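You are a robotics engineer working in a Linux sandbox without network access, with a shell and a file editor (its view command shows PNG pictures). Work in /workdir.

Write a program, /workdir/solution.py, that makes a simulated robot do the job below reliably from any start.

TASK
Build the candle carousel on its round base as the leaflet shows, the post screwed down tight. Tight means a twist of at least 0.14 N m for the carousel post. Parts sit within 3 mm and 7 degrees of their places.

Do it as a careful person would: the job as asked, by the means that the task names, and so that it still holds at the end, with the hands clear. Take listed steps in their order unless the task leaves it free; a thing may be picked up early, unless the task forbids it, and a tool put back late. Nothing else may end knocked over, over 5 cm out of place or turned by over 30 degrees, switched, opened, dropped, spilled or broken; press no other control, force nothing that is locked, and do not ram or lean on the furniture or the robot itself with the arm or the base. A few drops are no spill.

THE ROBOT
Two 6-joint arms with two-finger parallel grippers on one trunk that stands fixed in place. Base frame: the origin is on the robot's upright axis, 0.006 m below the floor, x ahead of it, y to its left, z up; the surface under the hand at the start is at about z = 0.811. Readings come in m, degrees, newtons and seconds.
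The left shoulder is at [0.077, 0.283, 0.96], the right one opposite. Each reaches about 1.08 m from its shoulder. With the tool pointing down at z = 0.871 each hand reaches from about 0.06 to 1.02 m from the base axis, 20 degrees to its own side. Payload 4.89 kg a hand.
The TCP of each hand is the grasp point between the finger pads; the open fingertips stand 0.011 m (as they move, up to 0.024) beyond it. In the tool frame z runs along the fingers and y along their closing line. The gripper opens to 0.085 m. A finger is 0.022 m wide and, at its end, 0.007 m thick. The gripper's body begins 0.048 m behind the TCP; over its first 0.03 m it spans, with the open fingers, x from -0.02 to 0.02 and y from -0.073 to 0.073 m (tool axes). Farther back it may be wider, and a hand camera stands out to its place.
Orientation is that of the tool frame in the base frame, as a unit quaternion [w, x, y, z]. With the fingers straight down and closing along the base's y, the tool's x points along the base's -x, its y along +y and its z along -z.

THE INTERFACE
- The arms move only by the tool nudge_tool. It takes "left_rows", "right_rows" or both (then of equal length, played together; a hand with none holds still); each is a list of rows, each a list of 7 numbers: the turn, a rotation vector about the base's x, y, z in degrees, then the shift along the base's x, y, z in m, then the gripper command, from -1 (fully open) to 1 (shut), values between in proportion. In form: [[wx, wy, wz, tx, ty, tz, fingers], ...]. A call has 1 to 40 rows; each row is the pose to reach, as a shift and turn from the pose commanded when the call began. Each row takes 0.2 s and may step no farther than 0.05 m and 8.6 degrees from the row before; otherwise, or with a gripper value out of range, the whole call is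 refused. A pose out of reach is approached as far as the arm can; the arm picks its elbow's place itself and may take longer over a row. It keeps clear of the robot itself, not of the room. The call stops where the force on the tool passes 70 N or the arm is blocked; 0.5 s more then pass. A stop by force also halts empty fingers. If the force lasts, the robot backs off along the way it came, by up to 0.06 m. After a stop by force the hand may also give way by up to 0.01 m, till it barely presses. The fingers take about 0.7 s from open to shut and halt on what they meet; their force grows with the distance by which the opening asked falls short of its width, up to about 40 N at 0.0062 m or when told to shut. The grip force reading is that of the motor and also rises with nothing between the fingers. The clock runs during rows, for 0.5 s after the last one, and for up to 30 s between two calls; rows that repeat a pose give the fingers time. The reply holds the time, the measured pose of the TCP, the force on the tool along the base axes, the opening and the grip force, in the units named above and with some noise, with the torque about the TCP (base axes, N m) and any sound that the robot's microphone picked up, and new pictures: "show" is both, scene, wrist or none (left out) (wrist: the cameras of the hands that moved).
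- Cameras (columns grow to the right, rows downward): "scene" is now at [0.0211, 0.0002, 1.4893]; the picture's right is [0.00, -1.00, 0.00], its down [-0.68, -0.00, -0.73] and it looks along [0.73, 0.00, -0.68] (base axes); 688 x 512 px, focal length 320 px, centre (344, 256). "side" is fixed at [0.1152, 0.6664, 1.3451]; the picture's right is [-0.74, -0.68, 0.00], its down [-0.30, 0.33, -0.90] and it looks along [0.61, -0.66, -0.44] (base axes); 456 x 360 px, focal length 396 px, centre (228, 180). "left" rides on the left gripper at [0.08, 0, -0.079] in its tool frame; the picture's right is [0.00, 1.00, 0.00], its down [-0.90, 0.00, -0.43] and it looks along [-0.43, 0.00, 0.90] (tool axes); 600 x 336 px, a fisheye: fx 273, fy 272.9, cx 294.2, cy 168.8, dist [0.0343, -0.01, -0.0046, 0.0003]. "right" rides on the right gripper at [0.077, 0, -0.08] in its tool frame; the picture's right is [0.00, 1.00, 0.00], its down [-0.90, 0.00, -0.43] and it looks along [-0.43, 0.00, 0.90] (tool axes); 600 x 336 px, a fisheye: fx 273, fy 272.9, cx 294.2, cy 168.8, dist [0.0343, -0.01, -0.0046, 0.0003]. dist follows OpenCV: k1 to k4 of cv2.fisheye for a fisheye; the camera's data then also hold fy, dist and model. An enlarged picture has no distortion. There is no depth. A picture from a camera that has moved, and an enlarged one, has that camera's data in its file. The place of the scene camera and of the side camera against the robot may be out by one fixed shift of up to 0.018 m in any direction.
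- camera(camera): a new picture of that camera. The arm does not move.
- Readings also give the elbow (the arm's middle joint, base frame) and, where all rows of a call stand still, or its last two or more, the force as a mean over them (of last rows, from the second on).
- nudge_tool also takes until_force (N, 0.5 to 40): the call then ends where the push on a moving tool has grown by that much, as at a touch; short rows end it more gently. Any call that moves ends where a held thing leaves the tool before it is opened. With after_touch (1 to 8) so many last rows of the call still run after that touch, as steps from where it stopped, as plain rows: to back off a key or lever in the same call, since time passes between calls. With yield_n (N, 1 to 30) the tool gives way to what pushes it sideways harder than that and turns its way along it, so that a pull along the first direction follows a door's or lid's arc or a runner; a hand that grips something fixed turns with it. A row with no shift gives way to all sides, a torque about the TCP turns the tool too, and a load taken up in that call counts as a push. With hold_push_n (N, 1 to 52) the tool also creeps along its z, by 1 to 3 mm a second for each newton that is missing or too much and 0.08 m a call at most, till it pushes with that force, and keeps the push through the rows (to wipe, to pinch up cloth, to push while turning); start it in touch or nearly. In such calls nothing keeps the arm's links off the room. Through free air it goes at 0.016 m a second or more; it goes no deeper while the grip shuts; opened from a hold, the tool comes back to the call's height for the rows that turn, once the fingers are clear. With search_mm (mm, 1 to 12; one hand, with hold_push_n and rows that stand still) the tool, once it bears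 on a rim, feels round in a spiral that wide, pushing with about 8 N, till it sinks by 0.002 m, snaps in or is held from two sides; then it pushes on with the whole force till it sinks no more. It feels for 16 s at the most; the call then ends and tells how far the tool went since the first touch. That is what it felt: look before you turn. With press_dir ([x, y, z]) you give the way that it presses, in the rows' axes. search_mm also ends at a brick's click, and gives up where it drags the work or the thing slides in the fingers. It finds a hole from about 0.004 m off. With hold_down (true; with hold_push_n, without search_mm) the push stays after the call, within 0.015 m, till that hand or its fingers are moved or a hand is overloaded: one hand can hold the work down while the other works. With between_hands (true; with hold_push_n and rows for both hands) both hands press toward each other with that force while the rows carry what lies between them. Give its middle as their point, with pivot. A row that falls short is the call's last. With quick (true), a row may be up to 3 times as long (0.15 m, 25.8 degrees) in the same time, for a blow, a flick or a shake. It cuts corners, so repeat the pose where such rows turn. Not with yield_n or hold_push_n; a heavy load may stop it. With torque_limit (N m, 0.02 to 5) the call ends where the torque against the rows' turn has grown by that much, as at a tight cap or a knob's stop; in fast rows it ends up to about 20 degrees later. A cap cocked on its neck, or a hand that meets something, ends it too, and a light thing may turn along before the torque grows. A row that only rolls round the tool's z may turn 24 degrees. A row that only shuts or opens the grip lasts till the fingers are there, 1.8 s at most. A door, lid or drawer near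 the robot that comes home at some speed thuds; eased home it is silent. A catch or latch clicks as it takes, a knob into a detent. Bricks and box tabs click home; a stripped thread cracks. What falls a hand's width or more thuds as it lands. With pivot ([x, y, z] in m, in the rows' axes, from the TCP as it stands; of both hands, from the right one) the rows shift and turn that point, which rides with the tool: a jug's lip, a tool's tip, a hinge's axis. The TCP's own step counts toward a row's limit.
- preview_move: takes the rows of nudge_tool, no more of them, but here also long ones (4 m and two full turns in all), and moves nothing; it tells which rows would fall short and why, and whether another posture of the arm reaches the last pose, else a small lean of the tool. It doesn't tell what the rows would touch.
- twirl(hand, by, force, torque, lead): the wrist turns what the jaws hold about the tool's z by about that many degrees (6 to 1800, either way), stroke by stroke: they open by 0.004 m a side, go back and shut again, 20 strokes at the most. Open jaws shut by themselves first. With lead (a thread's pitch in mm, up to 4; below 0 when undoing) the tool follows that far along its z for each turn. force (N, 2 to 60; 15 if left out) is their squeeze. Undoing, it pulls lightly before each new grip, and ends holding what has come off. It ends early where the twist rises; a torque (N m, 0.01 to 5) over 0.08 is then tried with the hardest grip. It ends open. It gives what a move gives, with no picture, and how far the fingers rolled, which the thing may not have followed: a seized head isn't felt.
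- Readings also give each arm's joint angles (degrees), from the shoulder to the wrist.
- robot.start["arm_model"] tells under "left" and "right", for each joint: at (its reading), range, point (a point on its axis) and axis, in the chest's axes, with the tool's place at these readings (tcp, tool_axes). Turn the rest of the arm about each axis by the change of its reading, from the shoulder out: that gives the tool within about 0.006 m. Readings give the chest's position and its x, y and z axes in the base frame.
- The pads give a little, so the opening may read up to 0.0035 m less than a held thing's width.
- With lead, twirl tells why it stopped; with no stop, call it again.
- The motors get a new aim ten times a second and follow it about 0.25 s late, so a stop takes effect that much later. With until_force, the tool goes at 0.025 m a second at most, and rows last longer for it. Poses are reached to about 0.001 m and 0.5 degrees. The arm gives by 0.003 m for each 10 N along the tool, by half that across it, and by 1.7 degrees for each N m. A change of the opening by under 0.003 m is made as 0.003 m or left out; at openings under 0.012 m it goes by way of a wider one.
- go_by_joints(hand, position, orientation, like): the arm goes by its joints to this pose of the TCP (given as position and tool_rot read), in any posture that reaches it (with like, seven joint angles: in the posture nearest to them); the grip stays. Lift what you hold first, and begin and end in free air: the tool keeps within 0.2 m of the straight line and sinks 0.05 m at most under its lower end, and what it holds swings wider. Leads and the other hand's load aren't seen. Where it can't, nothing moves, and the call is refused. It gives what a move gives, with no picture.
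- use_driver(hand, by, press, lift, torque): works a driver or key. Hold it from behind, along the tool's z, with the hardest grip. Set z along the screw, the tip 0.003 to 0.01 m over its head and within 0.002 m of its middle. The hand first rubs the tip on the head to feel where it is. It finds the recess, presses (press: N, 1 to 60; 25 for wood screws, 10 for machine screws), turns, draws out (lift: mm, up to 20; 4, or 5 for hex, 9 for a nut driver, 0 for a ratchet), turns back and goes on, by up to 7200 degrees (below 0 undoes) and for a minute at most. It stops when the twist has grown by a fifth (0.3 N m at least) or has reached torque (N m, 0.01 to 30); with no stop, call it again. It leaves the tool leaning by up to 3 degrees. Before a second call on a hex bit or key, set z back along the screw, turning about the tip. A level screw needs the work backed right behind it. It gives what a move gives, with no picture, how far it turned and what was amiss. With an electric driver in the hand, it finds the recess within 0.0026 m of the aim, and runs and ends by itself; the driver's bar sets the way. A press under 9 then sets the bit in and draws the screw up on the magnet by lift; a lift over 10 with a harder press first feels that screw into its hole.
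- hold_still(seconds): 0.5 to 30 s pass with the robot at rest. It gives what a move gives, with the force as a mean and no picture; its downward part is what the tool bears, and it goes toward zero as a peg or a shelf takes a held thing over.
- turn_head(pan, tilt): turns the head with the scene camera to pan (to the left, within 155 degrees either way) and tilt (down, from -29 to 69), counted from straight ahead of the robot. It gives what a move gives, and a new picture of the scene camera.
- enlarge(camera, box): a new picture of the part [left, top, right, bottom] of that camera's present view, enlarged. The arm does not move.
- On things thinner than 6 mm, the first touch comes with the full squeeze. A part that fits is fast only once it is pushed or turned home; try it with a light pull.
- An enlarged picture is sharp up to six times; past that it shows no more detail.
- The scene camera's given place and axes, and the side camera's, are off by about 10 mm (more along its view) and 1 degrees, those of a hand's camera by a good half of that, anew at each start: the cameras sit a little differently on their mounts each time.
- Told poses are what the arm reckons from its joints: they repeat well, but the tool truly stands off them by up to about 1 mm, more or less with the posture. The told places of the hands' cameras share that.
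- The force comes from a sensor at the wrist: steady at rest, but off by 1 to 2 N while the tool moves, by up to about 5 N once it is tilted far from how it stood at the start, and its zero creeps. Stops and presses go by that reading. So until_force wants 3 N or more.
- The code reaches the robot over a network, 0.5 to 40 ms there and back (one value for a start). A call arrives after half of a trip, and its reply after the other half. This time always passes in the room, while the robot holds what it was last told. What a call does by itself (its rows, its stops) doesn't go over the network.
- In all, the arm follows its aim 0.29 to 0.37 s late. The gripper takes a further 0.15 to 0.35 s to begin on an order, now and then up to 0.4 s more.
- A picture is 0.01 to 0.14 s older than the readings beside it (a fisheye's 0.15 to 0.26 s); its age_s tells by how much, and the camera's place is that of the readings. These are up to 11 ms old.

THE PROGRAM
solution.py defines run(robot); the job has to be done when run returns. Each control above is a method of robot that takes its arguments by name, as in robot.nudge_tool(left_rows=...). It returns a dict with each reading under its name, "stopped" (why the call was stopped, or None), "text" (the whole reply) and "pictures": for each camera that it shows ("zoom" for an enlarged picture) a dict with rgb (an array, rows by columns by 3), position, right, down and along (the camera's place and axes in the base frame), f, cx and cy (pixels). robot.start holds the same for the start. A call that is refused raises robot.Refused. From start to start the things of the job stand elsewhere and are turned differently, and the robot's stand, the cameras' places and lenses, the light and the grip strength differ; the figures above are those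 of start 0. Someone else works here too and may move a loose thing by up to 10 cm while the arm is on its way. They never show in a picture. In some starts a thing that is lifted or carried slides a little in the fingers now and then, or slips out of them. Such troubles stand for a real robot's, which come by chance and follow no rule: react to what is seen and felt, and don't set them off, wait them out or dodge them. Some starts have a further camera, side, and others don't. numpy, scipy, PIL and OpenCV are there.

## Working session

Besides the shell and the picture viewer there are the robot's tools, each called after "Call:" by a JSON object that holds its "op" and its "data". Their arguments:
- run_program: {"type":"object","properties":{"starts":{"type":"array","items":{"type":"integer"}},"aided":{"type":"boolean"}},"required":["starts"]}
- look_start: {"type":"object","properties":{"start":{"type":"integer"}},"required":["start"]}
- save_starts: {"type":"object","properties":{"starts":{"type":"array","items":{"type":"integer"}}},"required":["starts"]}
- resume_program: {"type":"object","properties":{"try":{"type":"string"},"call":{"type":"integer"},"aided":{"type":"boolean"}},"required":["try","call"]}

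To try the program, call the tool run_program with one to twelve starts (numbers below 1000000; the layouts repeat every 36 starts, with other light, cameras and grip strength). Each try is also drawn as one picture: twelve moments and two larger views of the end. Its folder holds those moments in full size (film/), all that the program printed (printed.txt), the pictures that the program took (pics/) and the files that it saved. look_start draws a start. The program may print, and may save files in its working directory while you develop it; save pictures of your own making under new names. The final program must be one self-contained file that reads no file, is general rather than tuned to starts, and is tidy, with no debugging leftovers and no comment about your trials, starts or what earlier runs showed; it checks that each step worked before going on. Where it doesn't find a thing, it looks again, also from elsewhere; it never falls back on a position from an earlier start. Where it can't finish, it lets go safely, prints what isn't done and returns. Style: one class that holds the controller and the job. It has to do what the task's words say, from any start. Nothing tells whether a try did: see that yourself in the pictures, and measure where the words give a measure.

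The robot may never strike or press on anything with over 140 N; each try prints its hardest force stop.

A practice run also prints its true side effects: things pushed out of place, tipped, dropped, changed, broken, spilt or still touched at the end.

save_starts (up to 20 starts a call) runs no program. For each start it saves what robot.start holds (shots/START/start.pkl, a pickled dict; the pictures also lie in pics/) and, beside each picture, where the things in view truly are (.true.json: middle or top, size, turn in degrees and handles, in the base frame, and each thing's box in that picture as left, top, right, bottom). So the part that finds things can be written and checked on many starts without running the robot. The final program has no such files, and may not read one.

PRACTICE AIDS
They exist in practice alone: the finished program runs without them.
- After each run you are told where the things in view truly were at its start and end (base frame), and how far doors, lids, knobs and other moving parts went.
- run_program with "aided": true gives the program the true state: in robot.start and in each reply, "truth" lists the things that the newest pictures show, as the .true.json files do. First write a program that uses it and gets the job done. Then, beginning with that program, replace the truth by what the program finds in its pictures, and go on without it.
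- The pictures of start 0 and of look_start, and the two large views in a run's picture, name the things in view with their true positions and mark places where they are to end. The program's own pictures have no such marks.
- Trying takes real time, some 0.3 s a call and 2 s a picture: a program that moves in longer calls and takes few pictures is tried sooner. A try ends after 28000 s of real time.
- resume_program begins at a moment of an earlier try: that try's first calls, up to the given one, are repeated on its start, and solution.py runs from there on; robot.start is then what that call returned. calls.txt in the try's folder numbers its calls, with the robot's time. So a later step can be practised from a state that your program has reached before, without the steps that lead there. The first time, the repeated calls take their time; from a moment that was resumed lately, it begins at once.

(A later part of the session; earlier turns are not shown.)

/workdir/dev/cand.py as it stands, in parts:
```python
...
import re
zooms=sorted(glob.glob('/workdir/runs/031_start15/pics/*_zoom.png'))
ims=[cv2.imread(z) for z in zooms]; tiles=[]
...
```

Call:
{"op": "run_program", "data": {"starts": [2000,2001,2002,2003,2004,2005,2006,2007,2008,2009]}}

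```text
start 2000: the program ran to its end; ended at 955 s after 560 calls; force stops 0; side effects: none; picture: runs/040_start2000/film.png
truly, at the start (base frame, m): carousel base middle [0.566, 0.196, 0.835], turned 51.0 degrees; carousel platform middle [0.659, -0.195, 0.825], turned -91.0 degrees; toy fir tree middle [0.74, 0.386, 0.844], turned 169.0 degrees; toy fir tree middle [0.715, 0.479, 0.844], turned 87.0 degrees; toy fir tree middle [0.537, 0.564, 0.846], turned -161.0 degrees; carousel sleeve middle [0.825, 0.325, 0.869], turned -76.0 degrees; carousel fan wheel middle [0.634, -0.025, 0.834], turned -74.0 degrees; short red candle middle [0.775, 0.518, 0.858], turned -76.0 degrees; short red candle middle [0.788, 0.47, 0.858], turned -76.0 degrees; short red candle middle [0.8, 0.422, 0.858], turned -76.0 degrees; short red candle middle [0.813, 0.373, 0.858], turned -76.0 degrees; carousel post middle [0.654, 0.567, 0.907], turned -67.0 degrees; tonearm needle middle [0.461, 0.756, 0.919], slid to 0.0001 (shut 0.0, open 0.012); slow waltzes record middle [0.493, 0.597, 0.815], turned 9.0 degrees; tonearm middle [0.602, 0.788, 0.926], turned to 0.0 degrees (shut 0.0, open 39.0); record player volume knob middle [0.388, 0.757, 0.85], turned to 0.0 degrees (shut 0.0, open 200.0)
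truly, at the end (base frame, m): carousel base middle [0.564, 0.196, 0.835], turned 25.0 degrees; carousel platform middle [0.563, 0.196, 0.879], turned -104.0 degrees; toy fir tree middle [0.585, 0.218, 0.904], turned 53.0 degrees; toy fir tree middle [0.572, 0.165, 0.904], turned 165.0 degrees; toy fir tree middle [0.533, 0.203, 0.904], turned 146.0 degrees; carousel sleeve middle [0.564, 0.195, 0.939], turned -55.0 degrees; carousel fan wheel middle [0.564, 0.196, 1.027], turned -55.0 degrees; short red candle middle [0.54, 0.133, 0.876], turned -57.0 degrees; short red candle middle [0.587, 0.259, 0.876], turned -136.0 degrees; short red candle middle [0.5, 0.219, 0.876], turned -69.0 degrees; short red candle middle [0.627, 0.172, 0.876], turned 111.0 degrees; carousel post middle [0.564, 0.196, 0.931], turned -124.0 degrees; tonearm needle middle [0.461, 0.756, 0.919], slid to 0.0001 (shut 0.0, open 0.012); slow waltzes record middle [0.493, 0.597, 0.815], turned 9.0 degrees; harbor songs record middle [0.582, 0.381, 0.815], turned 43.0 degrees
truly, parts that move: tonearm needle slides from 0 (shut) to 12 (open) mm: 0.1 at the start, 0.1 to 0.1 on the way, 0.1 at the end; tonearm turns from 0 (shut) to 39 (open) degrees: 0 at the start, 0 to 0 on the way, 0 at the end; record player volume knob turns from 0 (shut) to 200 (open) degrees: 0 at the start, 0 to 0 on the way, 0 at the end; sideboard top right drawer slides from 0 (shut) to 290 (open) mm: 0 at the start, 0 to 0 on the way, 0 at the end; desk phone zero key slides from 0 (shut) to 2 (open) mm: -0 at the start, -0 to -0 on the way, -0 at the end; desk phone nine key slides from 0 (shut) to 2 (open) mm: -0 at the start, -0 to -0 on the way, -0 at the end; sideboard top left drawer slides from 0 (shut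) to 290 (open) mm: 0 at the start, 0 to 0 on the way, 0 at the end
The carousel is built.

start 2001: the program ran to its end; ended at 949 s after 525 calls; force stops 0; side effects: none; picture: runs/040_start2001/film.png
truly, at the start (base frame, m): carousel base middle [0.553, 0.109, 0.824], turned -77.0 degrees; carousel platform middle [0.605, -0.252, 0.815], turned 2.0 degrees; toy fir tree middle [0.705, 0.251, 0.834], turned -50.0 degrees; toy fir tree middle [0.529, 0.241, 0.836], turned -42.0 degrees; toy fir tree middle [0.695, 0.32, 0.834], turned 123.0 degrees; carousel sleeve middle [0.788, 0.28, 0.859], turned -72.0 degrees; carousel fan wheel middle [0.584, -0.089, 0.824], turned -152.0 degrees; short red candle middle [0.727, 0.471, 0.848], turned -72.0 degrees; short red candle middle [0.743, 0.423, 0.848], turned -72.0 degrees; short red candle middle [0.758, 0.375, 0.848], turned -72.0 degrees; short red candle middle [0.773, 0.328, 0.848], turned -72.0 degrees; carousel post middle [0.668, 0.531, 0.896], turned -101.0 degrees; tonearm middle [0.551, 0.726, 0.915], turned to 0.0 degrees (shut 0.0, open 39.0); candle carousel leaflet middle [0.788, -0.003, 0.937], turned -78.0 degrees; tonearm needle middle [0.41, 0.695, 0.909], slid to 0.0001 (shut 0.0, open 0.012); slow waltzes record middle [0.483, 0.514, 0.805], turned 13.0 degrees
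truly, at the end (base frame, m): carousel base middle [0.551, 0.11, 0.824], turned -80.0 degrees; carousel platform middle [0.551, 0.11, 0.869], turned 19.0 degrees; toy fir tree middle [0.52, 0.116, 0.894], turned -33.0 degrees; toy fir tree middle [0.561, 0.08, 0.894], turned 39.0 degrees; toy fir tree middle [0.571, 0.134, 0.894], turned 23.0 degrees; carousel sleeve middle [0.551, 0.11, 0.929], turned -52.0 degrees; carousel fan wheel middle [0.551, 0.11, 1.017], turned -144.0 degrees; short red candle middle [0.605, 0.072, 0.866], turned 97.0 degrees; short red candle middle [0.589, 0.166, 0.866], turned -163.0 degrees; short red candle middle [0.511, 0.056, 0.866], turned -55.0 degrees; short red candle middle [0.495, 0.149, 0.866], turned -100.0 degrees; carousel post middle [0.551, 0.11, 0.92], turned -148.0 degrees; tonearm needle middle [0.41, 0.695, 0.909], slid to 0.0001 (shut 0.0, open 0.012); slow waltzes record middle [0.483, 0.514, 0.805], turned 13.0 degrees; tonearm middle [0.551, 0.726, 0.915], turned to 0.0 degrees (shut 0.0, open 39.0); harbor songs record middle [0.528, 0.319, 0.805], turned 43.0 degrees
truly, parts that move: tonearm turns from 0 (shut) to 39 (open) degrees: 0 at the start, 0 to 0 on the way, 0 at the end; tonearm needle slides from 0 (shut) to 12 (open) mm: 0.1 at the start, 0.1 to 0.1 on the way, 0.1 at the end; sideboard top right drawer slides from 0 (shut) to 290 (open) mm: 0 at the start, 0 to 0 on the way, 0 at the end; desk phone zero key slides from 0 (shut) to 2 (open) mm: -0 at the start, -0 to -0 on the way, -0 at the end; desk phone nine key slides from 0 (shut) to 2 (open) mm: -0 at the start, -0 to -0 on the way, -0 at the end; sideboard top left drawer slides from 0 (shut) to 290 (open) mm: 0 at the start, 0 to 0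 on the way, 0 at the end
Trouble: the fan wheel is not where it should be.
The carousel is built.

start 2002: the program ran to its end; ended at 847 s after 488 calls; force stops 0; side effects: none; picture: runs/040_start2002/film.png
truly, at the start (base frame, m): carousel base middle [0.646, -0.068, 0.816], turned -100.0 degrees; carousel platform middle [0.569, -0.43, 0.806], turned 24.0 degrees; toy fir tree middle [0.743, 0.193, 0.827], turned 91.0 degrees; toy fir tree middle [0.858, 0.126, 0.825], turned -92.0 degrees; toy fir tree middle [0.753, 0.051, 0.825], turned -90.0 degrees; carousel sleeve middle [0.901, 0.05, 0.85], turned -98.0 degrees; carousel fan wheel middle [0.622, -0.261, 0.815], turned -104.0 degrees; short red candle middle [0.929, 0.248, 0.839], turned -98.0 degrees; short red candle middle [0.922, 0.198, 0.839], turned -98.0 degrees; short red candle middle [0.915, 0.149, 0.839], turned -98.0 degrees; short red candle middle [0.908, 0.099, 0.839], turned -98.0 degrees; carousel post middle [0.875, 0.284, 0.888], turned -86.0 degrees; harbor songs record middle [0.695, 0.154, 0.796], turned 25.0 degrees; slow waltzes record middle [0.715, 0.347, 0.796], turned -7.0 degrees; candle carousel leaflet middle [0.837, -0.26, 0.928], turned -96.0 degrees; handset middle [0.701, -0.564, 0.861], turned -97.0 degrees
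truly, at the end (base frame, m): carousel base middle [0.647, -0.068, 0.816], turned -114.0 degrees; carousel platform middle [0.646, -0.068, 0.861], turned 148.0 degrees; toy fir tree middle [0.661, -0.096, 0.886], turned -159.0 degrees; toy fir tree middle [0.663, -0.041, 0.886], turned 174.0 degrees; toy fir tree middle [0.615, -0.066, 0.886], turned -108.0 degrees; carousel sleeve middle [0.646, -0.068, 0.921], turned -92.0 degrees; carousel fan wheel middle [0.646, -0.068, 1.009], turned -89.0 degrees; short red candle middle [0.709, -0.043, 0.857], turned 158.0 degrees; short red candle middle [0.584, -0.092, 0.857], turned -51.0 degrees; short red candle middle [0.622, -0.005, 0.857], turned -113.0 degrees; short red candle middle [0.671, -0.131, 0.857], turned -7.0 degrees; carousel post middle [0.647, -0.068, 0.912], turned -131.0 degrees; tonearm needle middle [0.707, 0.542, 0.9], slid to 0.0001 (shut 0.0, open 0.012)
truly, parts that move: tonearm needle slides from 0 (shut) to 12 (open) mm: 0.1 at the start, 0.1 to 0.1 on the way, 0.1 at the end; sideboard top right drawer slides from 0 (shut) to 290 (open) mm: 0 at the start, 0 to 0 on the way, 0 at the end; tonearm turns from 0 (shut) to 39 (open) degrees: 0 at the start, 0 to 0 on the way, 0 at the end; desk phone zero key slides from 0 (shut) to 2 (open) mm: -0 at the start, -0 to -0 on the way, -0 at the end; desk phone nine key slides from 0 (shut) to 2 (open) mm: -0 at the start, -0 to -0 on the way, -0 at the end; sideboard top left drawer slides from 0 (shut) to 290 (open) mm: 0 at the start, 0 to 0 on the way, 0 at the end
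The carousel is built.

start 2003: the program ran to its end; ended at 896 s after 506 calls; force stops 0; side effects: none; picture: runs/040_start2003/film.png
truly, at the start (base frame, m): carousel base middle [0.559, -0.064, 0.822], turned -107.0 degrees; carousel platform middle [0.51, -0.419, 0.812], turned -80.0 degrees; toy fir tree middle [0.644, 0.078, 0.833], turned 28.0 degrees; toy fir tree middle [0.722, 0.04, 0.831], turned -60.0 degrees; toy fir tree middle [0.724, 0.268, 0.833], turned -160.0 degrees; carousel sleeve middle [0.793, 0.005, 0.856], turned -101.0 degrees; carousel fan wheel middle [0.518, -0.252, 0.821], turned -106.0 degrees; short red candle middle [0.831, 0.202, 0.845], turned -101.0 degrees; short red candle middle [0.821, 0.153, 0.845], turned -101.0 degrees; short red candle middle [0.812, 0.103, 0.845], turned -101.0 degrees; short red candle middle [0.803, 0.054, 0.845], turned -101.0 degrees; carousel post middle [0.865, 0.287, 0.894], turned -124.0 degrees; candle carousel leaflet middle [0.736, -0.264, 0.934], turned -102.0 degrees; harbor songs record middle [0.627, 0.144, 0.802], turned 18.0 degrees; slow waltzes record middle [0.687, 0.333, 0.802], turned -18.0 degrees; handset middle [0.568, -0.566, 0.867], turned -103.0 degrees
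truly, at the end (base frame, m): carousel base middle [0.56, -0.061, 0.822], turned -114.0 degrees; carousel platform middle [0.56, -0.061, 0.866], turned -134.0 degrees; toy fir tree middle [0.59, -0.053, 0.891], turned -75.0 degrees; toy fir tree middle [0.553, -0.091, 0.891], turned 11.0 degrees; toy fir tree middle [0.538, -0.039, 0.891], turned 164.0 degrees; carousel sleeve middle [0.56, -0.061, 0.926], turned -69.0 degrees; carousel fan wheel middle [0.56, -0.062, 1.014], turned -99.0 degrees; short red candle middle [0.584, -0.124, 0.863], turned 36.0 degrees; short red candle middle [0.623, -0.037, 0.863], turned 167.0 degrees; short red candle middle [0.498, -0.085, 0.863], turned -65.0 degrees; short red candle middle [0.536, 0.002, 0.863], turned -136.0 degrees; carousel post middle [0.56, -0.061, 0.918], turned -156.0 degrees; handset middle [0.568, -0.566, 0.867], turned -103.0 degrees; tonearm needle middle [0.681, 0.534, 0.906], slid to 0.0001 (shut 0.0, open 0.012); desk phone zero key middle [0.512, -0.655, 0.84], slid to -0.0 (shut 0.0, open 0.002); record player volume knob middle [0.615, 0.566, 0.837], turned to 0.0 degrees (shut 0.0, open 200.0)
truly, parts that move: tonearm needle slides from 0 (shut) to 12 (open) mm: 0.1 at the start, 0.1 to 0.1 on the way, 0.1 at the end; record player volume knob turns from 0 (shut) to 200 (open) degrees: 0 at the start, 0 to 0 on the way, 0 at the end; desk phone zero key slides from 0 (shut) to 2 (open) mm: -0 at the start, -0 to -0 on the way, -0 at the end; sideboard top right drawer slides from 0 (shut) to 290 (open) mm: 0 at the start, 0 to 0 on the way, 0 at the end; tonearm turns from 0 (shut) to 39 (open) degrees: 0 at the start, 0 to 0 on the way, 0 at the end; desk phone nine key slides from 0 (shut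) to 2 (open) mm: -0 at the start, -0 to -0 on the way, -0 at the end; sideboard top left drawer slides from 0 (shut) to 290 (open) mm: 0 at the start, 0 to 0 on the way, 0 at the end
The carousel is built.

start 2004: the program ran to its end; ended at 897 s after 483 calls; force stops 0; side effects: none; picture: runs/040_start2004/film.png
truly, at the start (base frame, m): carousel base middle [0.504, 0.328, 0.818], turned -157.0 degrees; carousel platform middle [0.621, -0.193, 0.807], turned 39.0 degrees; toy fir tree middle [0.633, 0.115, 0.826], turned 107.0 degrees; toy fir tree middle [0.619, 0.193, 0.826], turned 82.0 degrees; toy fir tree middle [0.617, 0.373, 0.828], turned 30.0 degrees; carousel sleeve middle [0.783, 0.325, 0.851], turned -79.0 degrees; carousel fan wheel middle [0.611, -0.027, 0.816], turned -69.0 degrees; short red candle middle [0.744, 0.522, 0.84], turned -79.0 degrees; short red candle middle [0.754, 0.473, 0.84], turned -79.0 degrees; short red candle middle [0.764, 0.424, 0.84], turned -79.0 degrees; short red candle middle [0.774, 0.375, 0.84], turned -79.0 degrees; carousel post middle [0.658, 0.563, 0.888], turned -88.0 degrees; slow waltzes record middle [0.484, 0.56, 0.797], turned 14.0 degrees; tonearm needle middle [0.407, 0.74, 0.901], slid to 0.0001 (shut 0.0, open 0.012); harbor songs record middle [0.542, 0.358, 0.797], turned 48.0 degrees; tonearm middle [0.547, 0.774, 0.907], turned to 0.0 degrees (shut 0.0, open 39.0)
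truly, at the end (base frame, m): carousel base middle [0.503, 0.327, 0.818], turned -164.0 degrees; carousel platform middle [0.503, 0.327, 0.863], turned 90.0 degrees; toy fir tree middle [0.487, 0.3, 0.888], turned 123.0 degrees; toy fir tree middle [0.534, 0.327, 0.888], turned -175.0 degrees; toy fir tree middle [0.488, 0.354, 0.888], turned 67.0 degrees; carousel sleeve middle [0.503, 0.327, 0.923], turned -10.0 degrees; carousel fan wheel middle [0.503, 0.327, 1.011], turned -24.0 degrees; short red candle middle [0.561, 0.294, 0.86], turned 16.0 degrees; short red candle middle [0.536, 0.385, 0.86], turned -157.0 degrees; short red candle middle [0.469, 0.268, 0.86], turned -11.0 degrees; short red candle middle [0.444, 0.36, 0.86], turned -65.0 degrees; carousel post middle [0.503, 0.327, 0.915], turned -118.0 degrees; tonearm needle middle [0.407, 0.74, 0.901], slid to 0.0001 (shut 0.0, open 0.012); slow waltzes record middle [0.484, 0.56, 0.797], turned 14.0 degrees; harbor songs record middle [0.545, 0.354, 0.797], turned 42.0 degrees
truly, parts that move: tonearm needle slides from 0 (shut) to 12 (open) mm: 0.1 at the start, 0.1 to 0.1 on the way, 0.1 at the end; tonearm turns from 0 (shut) to 39 (open) degrees: 0 at the start, 0 to 0 on the way, 0 at the end; sideboard top left drawer slides from 0 (shut) to 290 (open) mm: 0 at the start, 0 to 0 on the way, 0 at the end; sideboard top right drawer slides from 0 (shut) to 290 (open) mm: 0 at the start, 0 to 0 on the way, 0 at the end; desk phone zero key slides from 0 (shut) to 2 (open) mm: -0 at the start, -0 to -0 on the way, -0 at the end
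The carousel is built.

start 2005: the program ran to its end; ended at 902 s after 519 calls; force stops 0; side effects: none; picture: runs/040_start2005/film.png
truly, at the start (base frame, m): carousel base middle [0.7, 0.072, 0.825], turned -86.0 degrees; carousel platform middle [0.742, -0.291, 0.815], turned 5.0 degrees; toy fir tree middle [0.786, 0.307, 0.834], turned 86.0 degrees; toy fir tree middle [0.63, 0.212, 0.834], turned -168.0 degrees; toy fir tree middle [0.853, 0.186, 0.834], turned 97.0 degrees; carousel sleeve middle [0.94, 0.217, 0.859], turned -74.0 degrees; carousel fan wheel middle [0.721, -0.115, 0.824], turned -76.0 degrees; short red candle middle [0.886, 0.409, 0.848], turned -74.0 degrees; short red candle middle [0.899, 0.361, 0.848], turned -74.0 degrees; short red candle middle [0.913, 0.313, 0.848], turned -74.0 degrees; short red candle middle [0.927, 0.265, 0.848], turned -74.0 degrees; carousel post middle [0.842, 0.482, 0.897], turned -85.0 degrees; harbor songs record middle [0.686, 0.292, 0.805], turned 39.0 degrees; slow waltzes record middle [0.656, 0.489, 0.805], turned 9.0 degrees; tonearm needle middle [0.596, 0.675, 0.909], slid to 0.0001 (shut 0.0, open 0.012); tonearm middle [0.738, 0.696, 0.916], turned to 0.0 degrees (shut 0.0, open 39.0)
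truly, at the end (base frame, m): carousel base middle [0.699, 0.073, 0.825], turned -98.0 degrees; carousel platform middle [0.699, 0.073, 0.87], turned 60.0 degrees; toy fir tree middle [0.699, 0.104, 0.895], turned 11.0 degrees; toy fir tree middle [0.726, 0.057, 0.895], turned -83.0 degrees; toy fir tree middle [0.672, 0.057, 0.895], turned 120.0 degrees; carousel sleeve middle [0.699, 0.073, 0.93], turned -90.0 degrees; carousel fan wheel middle [0.699, 0.074, 1.018], turned -72.0 degrees; short red candle middle [0.739, 0.02, 0.866], turned 27.0 degrees; short red candle middle [0.753, 0.114, 0.866], turned -178.0 degrees; short red candle middle [0.645, 0.034, 0.866], turned -47.0 degrees; short red candle middle [0.659, 0.127, 0.866], turned -97.0 degrees; carousel post middle [0.699, 0.073, 0.921], turned -137.0 degrees; tonearm needle middle [0.596, 0.675, 0.909], slid to 0.0001 (shut 0.0, open 0.012); record player volume knob middle [0.523, 0.681, 0.84], turned to 0.0 degrees (shut 0.0, open 200.0)
truly, parts that move: tonearm needle slides from 0 (shut) to 12 (open) mm: 0.1 at the start, 0.1 to 0.1 on the way, 0.1 at the end; tonearm turns from 0 (shut) to 39 (open) degrees: 0 at the start, 0 to 0 on the way, 0 at the end; record player volume knob turns from 0 (shut) to 200 (open) degrees: 0 at the start, 0 to 0 on the way, 0 at the end; sideboard top right drawer slides from 0 (shut) to 290 (open) mm: 0 at the start, 0 to 0 on the way, 0 at the end; desk phone zero key slides from 0 (shut) to 2 (open) mm: -0 at the start, -0 to -0 on the way, -0 at the end; desk phone nine key slides from 0 (shut) to 2 (open) mm: -0 at the start, -0 to -0 on the way, -0 at the end; sideboard top left drawer slides from 0 (shut) to 290 (open) mm: 0 at the start, 0 to 0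 on the way, 0 at the end
The carousel is built.

start 2006: the program ran to its end; ended at 1016 s after 588 calls; force stops 0; side effects: none; picture: runs/040_start2006/film.png
truly, at the start (base frame, m): carousel base middle [0.566, 0.048, 0.822], turned 26.0 degrees; carousel platform middle [0.526, -0.473, 0.81], turned -22.0 degrees; toy fir tree middle [0.604, -0.191, 0.829], turned 16.0 degrees; toy fir tree middle [0.825, 0.18, 0.829], turned -95.0 degrees; toy fir tree middle [0.798, 0.039, 0.829], turned -178.0 degrees; carousel sleeve middle [0.861, -0.014, 0.854], turned -95.0 degrees; carousel fan wheel middle [0.552, -0.298, 0.819], turned -99.0 degrees; short red candle middle [0.878, 0.186, 0.843], turned -95.0 degrees; short red candle middle [0.874, 0.136, 0.843], turned -95.0 degrees; short red candle middle [0.87, 0.086, 0.843], turned -95.0 degrees; short red candle middle [0.865, 0.036, 0.843], turned -95.0 degrees; carousel post middle [0.78, 0.262, 0.892], turned -111.0 degrees; candle carousel leaflet middle [0.78, -0.341, 0.932], turned -96.0 degrees; harbor songs record middle [0.632, 0.097, 0.8], turned 23.0 degrees; slow waltzes record middle [0.656, 0.296, 0.8], turned -7.0 degrees; tonearm needle middle [0.649, 0.491, 0.904], slid to 0.0001 (shut 0.0, open 0.012)
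truly, at the end (base frame, m): carousel base middle [0.572, 0.042, 0.822], turned 16.0 degrees; carousel platform middle [0.571, 0.041, 0.866], turned 67.0 degrees; toy fir tree middle [0.568, 0.072, 0.891], turned -47.0 degrees; toy fir tree middle [0.546, 0.022, 0.891], turned -82.0 degrees; toy fir tree middle [0.6, 0.029, 0.891], turned -92.0 degrees; carousel sleeve middle [0.572, 0.041, 0.926], turned -62.0 degrees; carousel fan wheel middle [0.571, 0.041, 1.014], turned -60.0 degrees; short red candle middle [0.539, -0.017, 0.863], turned 5.0 degrees; short red candle middle [0.604, 0.101, 0.863], turned -163.0 degrees; short red candle middle [0.513, 0.075, 0.863], turned -99.0 degrees; short red candle middle [0.63, 0.009, 0.863], turned 55.0 degrees; carousel post middle [0.572, 0.041, 0.918], turned -151.0 degrees; tonearm needle middle [0.649, 0.491, 0.904], slid to 0.0001 (shut 0.0, open 0.012); record player volume knob middle [0.581, 0.517, 0.835], turned to 0.0 degrees (shut 0.0, open 200.0); record player speed switch middle [0.594, 0.595, 0.831], turned to -0.0 degrees (shut 0.0, open 50.0); handset middle [0.64, -0.615, 0.865], turned -97.0 degrees
truly, parts that move: tonearm needle slides from 0 (shut) to 12 (open) mm: 0.1 at the start, 0.1 to 0.1 on the way, 0.1 at the end; sideboard top right drawer slides from 0 (shut) to 290 (open) mm: 0 at the start, 0 to 0 on the way, 0 at the end; record player volume knob turns from 0 (shut) to 200 (open) degrees: 0 at the start, 0 to 0 on the way, 0 at the end; record player speed switch turns from 0 (shut) to 50 (open) degrees: -0 at the start, -0 to -0 on the way, -0 at the end; sideboard top left drawer slides from 0 (shut) to 290 (open) mm: 0 at the start, 0 to 0 on the way, 0 at the end; tonearm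 turns from 0 (shut) to 39 (open) degrees: 0 at the start, 0 to 0 on the way, 0 at the end; desk phone zero key slides from 0 (shut) to 2 (open) mm: -0 at the start, -0 to -0 on the way, -0 at the end; desk phone nine key slides from 0 (shut) to 2 (open) mm: -0 at the start, -0 to -0 on the way, -0 at the end
The carousel is built.

start 2007: the program ran to its end; ended at 912 s after 491 calls; force stops 0; side effects: none; picture: runs/040_start2007/film.png
truly, at the start (base frame, m): carousel base middle [0.54, 0.208, 0.829], turned 88.0 degrees; carousel platform middle [0.66, -0.254, 0.818], turned 60.0 degrees; toy fir tree middle [0.617, 0.469, 0.837], turned 116.0 degrees; toy fir tree middle [0.671, 0.09, 0.837], turned 55.0 degrees; toy fir tree middle [0.53, 0.357, 0.839], turned -179.0 degrees; carousel sleeve middle [0.809, 0.267, 0.862], turned -68.0 degrees; carousel fan wheel middle [0.572, -0.059, 0.827], turned -96.0 degrees; short red candle middle [0.736, 0.453, 0.851], turned -68.0 degrees; short red candle middle [0.754, 0.406, 0.851], turned -68.0 degrees; short red candle middle [0.773, 0.36, 0.851], turned -68.0 degrees; short red candle middle [0.791, 0.313, 0.851], turned -68.0 degrees; carousel post middle [0.652, 0.532, 0.9], turned -51.0 degrees; harbor songs record middle [0.561, 0.302, 0.808], turned 43.0 degrees; slow waltzes record middle [0.509, 0.523, 0.808], turned 14.0 degrees; candle carousel leaflet middle [0.848, -0.044, 0.94], turned -78.0 degrees; tonearm needle middle [0.434, 0.703, 0.912], slid to 0.0001 (shut 0.0, open 0.012)
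truly, at the end (base frame, m): carousel base middle [0.538, 0.21, 0.829], turned 40.0 degrees; carousel platform middle [0.538, 0.208, 0.874], turned 77.0 degrees; toy fir tree middle [0.529, 0.237, 0.899], turned 20.0 degrees; toy fir tree middle [0.568, 0.201, 0.899], turned 148.0 degrees; toy fir tree middle [0.516, 0.185, 0.898], turned -171.0 degrees; carousel sleeve middle [0.538, 0.207, 0.934], turned -60.0 degrees; carousel fan wheel middle [0.537, 0.205, 1.022], turned -70.0 degrees; short red candle middle [0.606, 0.203, 0.871], turned -109.0 degrees; short red candle middle [0.532, 0.142, 0.869], turned -8.0 degrees; short red candle middle [0.544, 0.276, 0.872], turned -159.0 degrees; short red candle middle [0.471, 0.215, 0.871], turned -91.0 degrees; carousel post middle [0.538, 0.208, 0.925], turned -133.0 degrees; tonearm needle middle [0.434, 0.703, 0.912], slid to 0.0001 (shut 0.0, open 0.012); slow waltzes record middle [0.509, 0.523, 0.808], turned 14.0 degrees; tonearm middle [0.575, 0.736, 0.919], turned to 0.0 degrees (shut 0.0, open 39.0); record player volume knob middle [0.361, 0.704, 0.843], turned to 0.0 degrees (shut 0.0, open 200.0)
truly, parts that move: tonearm needle slides from 0 (shut) to 12 (open) mm: 0.1 at the start, 0.1 to 0.1 on the way, 0.1 at the end; tonearm turns from 0 (shut) to 39 (open) degrees: 0 at the start, 0 to 0 on the way, 0 at the end; record player volume knob turns from 0 (shut) to 200 (open) degrees: 0 at the start, 0 to 0 on the way, 0 at the end; sideboard top right drawer slides from 0 (shut) to 290 (open) mm: 0 at the start, 0 to 0 on the way, 0 at the end; sideboard top left drawer slides from 0 (shut) to 290 (open) mm: 0 at the start, 0 to 0 on the way, 0 at the end; desk phone zero key slides from 0 (shut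) to 2 (open) mm: -0 at the start, -0 to -0 on the way, -0 at the end; desk phone nine key slides from 0 (shut) to 2 (open) mm: -0 at the start, -0 to -0 on the way, -0 at the end
The carousel is built.

start 2008: the program ran to its end; ended at 901 s after 518 calls; force stops 0; side effects: none; picture: runs/040_start2008/film.png
truly, at the start (base frame, m): carousel base middle [0.672, 0.044, 0.832], turned -179.0 degrees; carousel platform middle [0.593, -0.409, 0.823], turned 58.0 degrees; toy fir tree middle [0.775, 0.391, 0.843], turned -100.0 degrees; toy fir tree middle [0.651, 0.162, 0.844], turned 1.0 degrees; toy fir tree middle [0.779, 0.286, 0.842], turned 175.0 degrees; carousel sleeve middle [0.869, 0.108, 0.867], turned -96.0 degrees; carousel fan wheel middle [0.667, -0.176, 0.832], turned 1.0 degrees; short red candle middle [0.89, 0.307, 0.856], turned -96.0 degrees; short red candle middle [0.885, 0.257, 0.856], turned -96.0 degrees; short red candle middle [0.88, 0.207, 0.856], turned -96.0 degrees; short red candle middle [0.875, 0.158, 0.856], turned -96.0 degrees; carousel post middle [0.892, 0.419, 0.904], turned -68.0 degrees; harbor songs record middle [0.687, 0.216, 0.813], turned 31.0 degrees; candle carousel leaflet middle [0.906, -0.16, 0.944], turned -89.0 degrees; slow waltzes record middle [0.708, 0.452, 0.813], turned -6.0 degrees
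truly, at the end (base frame, m): carousel base middle [0.67, 0.047, 0.832], turned 172.0 degrees; carousel platform middle [0.67, 0.046, 0.877], turned 52.0 degrees; toy fir tree middle [0.675, 0.077, 0.902], turned -149.0 degrees; toy fir tree middle [0.694, 0.027, 0.902], turned 154.0 degrees; toy fir tree middle [0.642, 0.035, 0.902], turned 174.0 degrees; carousel sleeve middle [0.67, 0.047, 0.937], turned -77.0 degrees; carousel fan wheel middle [0.67, 0.046, 1.025], turned 16.0 degrees; short red candle middle [0.724, 0.087, 0.874], turned 180.0 degrees; short red candle middle [0.63, 0.101, 0.874], turned -115.0 degrees; short red candle middle [0.616, 0.006, 0.874], turned -92.0 degrees; short red candle middle [0.71, -0.007, 0.874], turned -14.0 degrees; carousel post middle [0.67, 0.047, 0.928], turned -99.0 degrees; tonearm needle middle [0.668, 0.626, 0.916], slid to 0.0001 (shut 0.0, open 0.012); record player volume knob middle [0.596, 0.643, 0.848], turned to 0.0 degrees (shut 0.0, open 200.0)
truly, parts that move: tonearm needle slides from 0 (shut) to 12 (open) mm: 0.1 at the start, 0.1 to 0.1 on the way, 0.1 at the end; record player volume knob turns from 0 (shut) to 200 (open) degrees: 0 at the start, 0 to 0 on the way, 0 at the end; sideboard top right drawer slides from 0 (shut) to 290 (open) mm: 0 at the start, 0 to 0 on the way, 0 at the end; tonearm turns from 0 (shut) to 39 (open) degrees: 0 at the start, 0 to 0 on the way, 0 at the end; desk phone zero key slides from 0 (shut) to 2 (open) mm: -0 at the start, -0 to -0 on the way, -0 at the end; desk phone nine key slides from 0 (shut) to 2 (open) mm: -0 at the start, -0 to -0 on the way, -0 at the end; sideboard top left drawer slides from 0 (shut) to 290 (open) mm: 0 at the start, 0 to 0 on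 the way, 0 at the end
The carousel is built.

start 2009: the program ran to its end; ended at 884 s after 518 calls; force stops 0; side effects: none; picture: runs/040_start2009/film.png
truly, at the start (base frame, m): carousel base middle [0.594, -0.045, 0.829], turned 101.0 degrees; carousel platform middle [0.629, -0.44, 0.82], turned 89.0 degrees; toy fir tree middle [0.723, 0.158, 0.839], turned 166.0 degrees; toy fir tree middle [0.608, 0.196, 0.841], turned 38.0 degrees; toy fir tree middle [0.589, 0.132, 0.841], turned 19.0 degrees; carousel sleeve middle [0.784, 0.028, 0.864], turned -97.0 degrees; carousel fan wheel middle [0.608, -0.249, 0.829], turned -80.0 degrees; short red candle middle [0.81, 0.226, 0.853], turned -97.0 degrees; short red candle middle [0.803, 0.177, 0.853], turned -97.0 degrees; short red candle middle [0.797, 0.127, 0.853], turned -97.0 degrees; short red candle middle [0.79, 0.078, 0.853], turned -97.0 degrees; carousel post middle [0.84, 0.293, 0.901], turned -80.0 degrees; candle carousel leaflet middle [0.809, -0.239, 0.941], turned -90.0 degrees; slow waltzes record middle [0.613, 0.335, 0.81], turned 0.0 degrees; tonearm needle middle [0.582, 0.527, 0.913], slid to 0.0001 (shut 0.0, open 0.012); harbor songs record middle [0.614, 0.135, 0.81], turned 30.0 degrees
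truly, at the end (base frame, m): carousel base middle [0.593, -0.05, 0.829], turned 90.0 degrees; carousel platform middle [0.592, -0.049, 0.874], turned 110.0 degrees; toy fir tree middle [0.621, -0.039, 0.899], turned 30.0 degrees; toy fir tree middle [0.568, -0.029, 0.899], turned 12.0 degrees; toy fir tree middle [0.587, -0.08, 0.899], turned 73.0 degrees; carousel sleeve middle [0.592, -0.049, 0.934], turned -102.0 degrees; carousel fan wheel middle [0.593, -0.05, 1.022], turned -70.0 degrees; short red candle middle [0.545, -0.002, 0.871], turned -114.0 degrees; short red candle middle [0.545, -0.097, 0.871], turned -117.0 degrees; short red candle middle [0.641, -0.097, 0.871], turned -34.0 degrees; short red candle middle [0.64, -0.002, 0.871], turned -168.0 degrees; carousel post middle [0.593, -0.05, 0.925], turned -113.0 degrees; tonearm needle middle [0.582, 0.527, 0.913], slid to 0.0001 (shut 0.0, open 0.012); record player volume knob middle [0.511, 0.545, 0.845], turned to 0.0 degrees (shut 0.0, open 200.0); record player speed switch middle [0.515, 0.625, 0.841], turned to -0.0 degrees (shut 0.0, open 50.0); tonearm middle [0.726, 0.527, 0.92], turned to 0.0 degrees (shut 0.0, open 39.0)
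truly, parts that move: tonearm needle slides from 0 (shut) to 12 (open) mm: 0.1 at the start, 0.1 to 0.1 on the way, 0.1 at the end; tonearm turns from 0 (shut) to 39 (open) degrees: 0 at the start, 0 to 0 on the way, 0 at the end; record player volume knob turns from 0 (shut) to 200 (open) degrees: 0 at the start, 0 to 0 on the way, 0 at the end; record player speed switch turns from 0 (shut) to 50 (open) degrees: -0 at the start, -0 to -0 on the way, -0 at the end; sideboard top right drawer slides from 0 (shut) to 290 (open) mm: 0 at the start, 0 to 0 on the way, 0 at the end; desk phone zero key slides from 0 (shut) to 2 (open) mm: -0 at the start, -0 to -0 on the way, -0 at the end; desk phone nine key slides from 0 (shut) to 2 (open) mm: -0 at the start, -0 to -0 on the way, -0 at the end; sideboard top left drawer slides from 0 (shut) to 290 (open) mm: 0 at the start, 0 to 0 on the way, 0 at the end
The carousel is built.
```

View /workdir/runs/040_start2001/film.png

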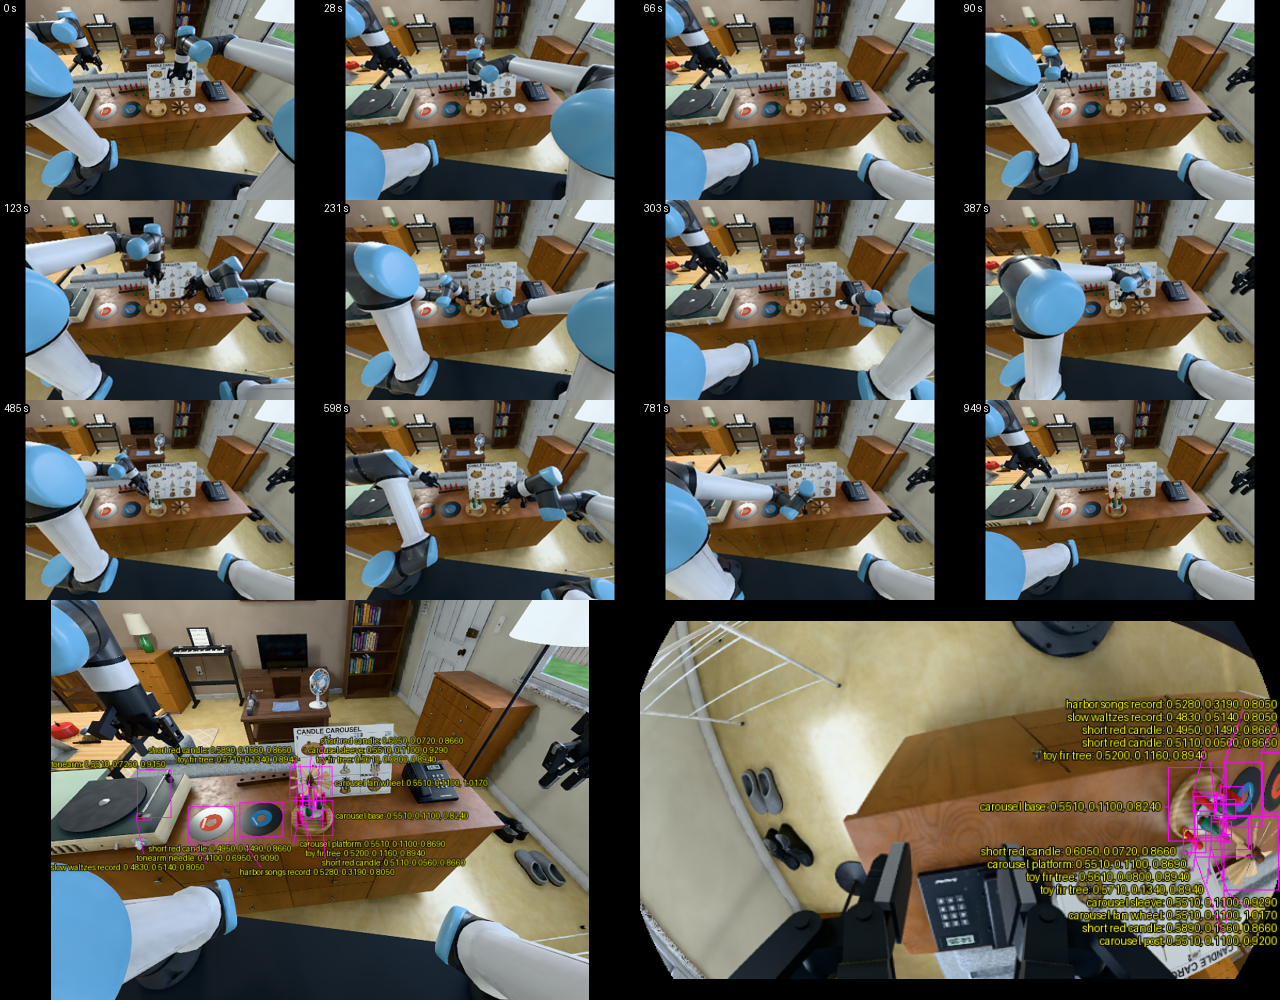

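```bash
cd /workdir && ls runs/040_start2001 && cat runs/040_start2001/printed.txt | cut -c1-300 && tail -n 62 runs/040_start2001/calls.txt | cut -c1-200 && ls runs/040_start2001/pics | tail -n 40
```

```text
calls.txt
film
film.png
pics
printed.txt
solution.py
Trouble: the fan wheel is not where it should be.
The carousel is built.
464 830.9 s nudge_tool
465 834.9 s nudge_tool
466 839.3 s nudge_tool
467 843.1 s nudge_tool
468 843.1 s enlarge
469 843.2 s enlarge
470 845.4 s nudge_tool
471 846.5 s nudge_tool
472 847.7 s nudge_tool
473 848.8 s nudge_tool
474 848.9 s enlarge
475 848.9 s enlarge
476 850.5 s nudge_tool
477 851.6 s nudge_tool
478 852.8 s nudge_tool
479 853.9 s nudge_tool
480 856.6 s nudge_tool
481 858.0 s nudge_tool
482 860.4 s nudge_tool
483 861.9 s nudge_tool
484 864.4 s nudge_tool
485 864.5 s enlarge
486 864.5 s enlarge
487 867.2 s nudge_tool
488 869.8 s nudge_tool
489 869.8 s enlarge
490 870.9 s nudge_tool
491 874.6 s nudge_tool
492 876.3 s nudge_tool
493 878.0 s nudge_tool
494 880.0 s nudge_tool
495 882.8 s nudge_tool
496 888.5 s nudge_tool
497 890.8 s nudge_tool
498 894.0 s nudge_tool
499 894.0 s enlarge
500 894.1 s enlarge
501 898.1 s nudge_tool
502 899.3 s nudge_tool
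503 900.4 s nudge_tool
504 901.5 s nudge_tool
505 901.6 s enlarge
506 901.6 s enlarge
507 905.2 s nudge_tool
508 906.3 s nudge_tool
509 907.4 s nudge_tool
510 908.6 s nudge_tool
511 911.1 s nudge_tool
512 912.4 s nudge_tool
513 915.2 s nudge_tool
514 916.9 s nudge_tool
515 919.4 s nudge_tool
516 919.5 s enlarge
517 919.5 s enlarge
518 931.4 s nudge_tool
519 935.6 s nudge_tool
520 935.6 s enlarge
521 935.6 s enlarge
522 935.7 s enlarge
523 935.9 s enlarge
524 948.6 s enlarge
525 948.9 s enlarge
502_zoom.json
502_zoom.png
512_zoom.json
512_zoom.png
513_zoom.json
513_zoom.png
518_zoom.json
518_zoom.png
519_zoom.json
519_zoom.png
529_zoom.json
529_zoom.png
530_zoom.json
530_zoom.png
534_zoom.json
534_zoom.png
544_zoom.json
544_zoom.png
545_zoom.json
545_zoom.png
550_zoom.json
550_zoom.png
551_zoom.json
551_zoom.png
562_zoom.json
562_zoom.png
563_zoom.json
563_zoom.png
566_zoom.json
566_zoom.png
567_zoom.json
567_zoom.png
568_zoom.json
568_zoom.png
569_zoom.json
569_zoom.png
570_zoom.json
570_zoom.png
571_zoom.json
571_zoom.png
```

```bash
cd /workdir && python - <<'E'
import cv2, numpy as np
ims=[cv2.imread(f'runs/040_start2001/pics/{n}_zoom.png') for n in (550,551,562,563,571)]
H=430
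ims=[cv2.resize(i,(int(i.shape[1]*H/i.shape[0]),H),interpolation=cv2.INTER_AREA) for i in ims]
r1=np.hstack(ims[:2]); r2=np.hstack(ims[2:])
W=max(r1.shape[1],r2.shape[1])
pad=lambda r: np.pad(r,((0,0),(0,W-r.shape[1]),(0,0)))
cv2.imwrite('dev/a.png',np.vstack([pad(r1),pad(r2)]))
E
```

```text
(no output)
```

View /workdir/dev/a.png

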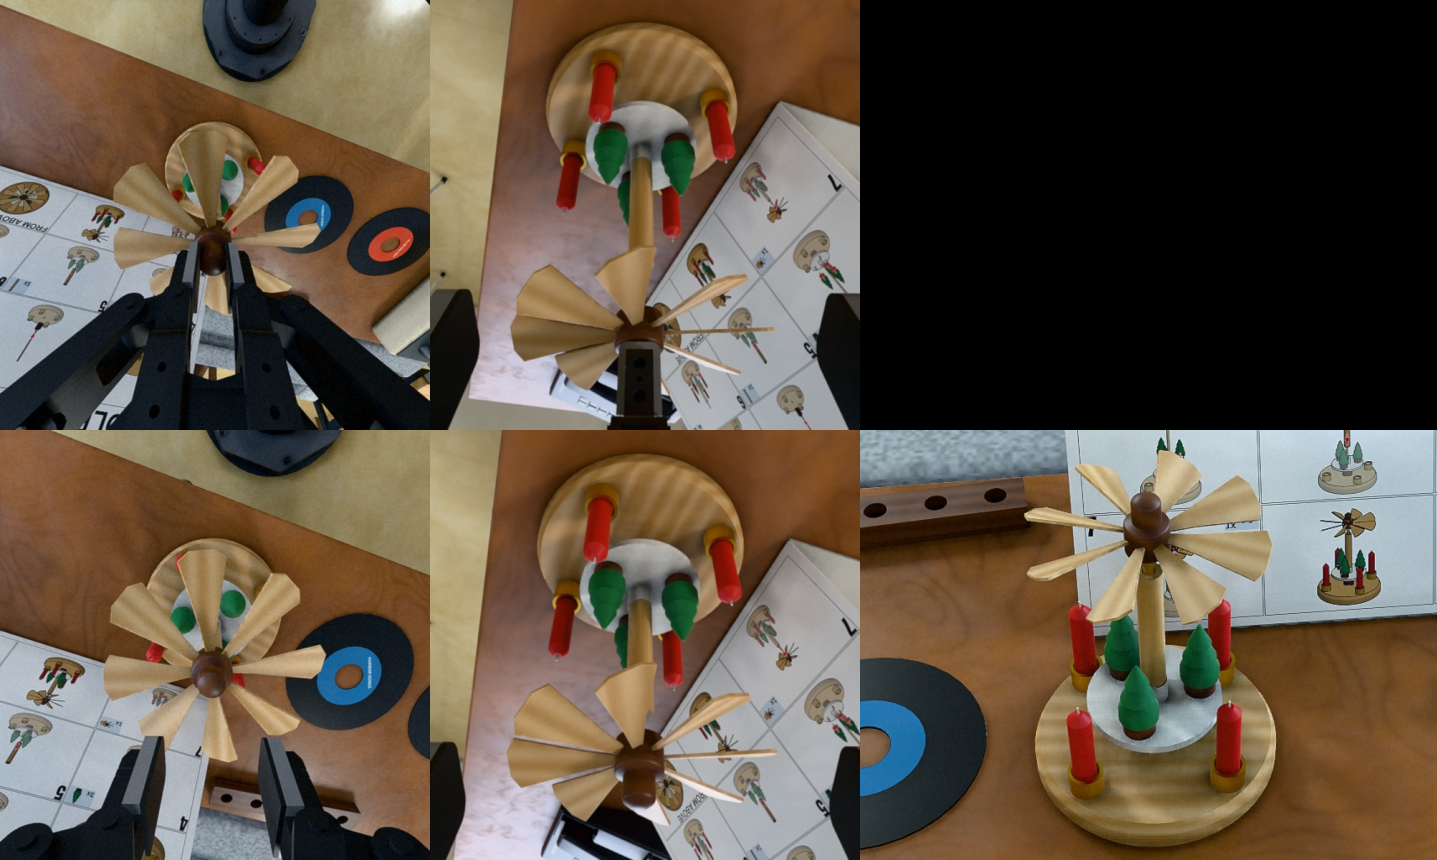

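```bash
cd /workdir && cat > dev/ends.py <<'E'
import cv2, numpy as np, glob, sys
runs=sorted(glob.glob(sys.argv[1]))
ims=[]
for r in runs:
    f=sorted(glob.glob(r+'/pics/*_zoom.png'),key=lambda p:int(p.split('/')[-1].split('_')[0]))[-1]
    i=cv2.imread(f); h,w=i.shape[:2]; s=min(h,w); i=i[(h-s)//2:(h+s)//2,(w-s)//2:(w+s)//2]
    i=cv2.resize(i,(340,340),interpolation=cv2.INTER_AREA)
    cv2.putText(i,r.split('start')[-1],(5,20),0,0.7,(0,255,255),2); ims.append(i)
while len(ims)%4: ims.append(np.zeros_like(ims[0]))
cv2.imwrite('dev/a.png',np.vstack([np.hstack(ims[k:k+4]) for k in range(0,len(ims),4)]))
E
python dev/ends.py 'runs/040_*'
```

```text
(no output)
```

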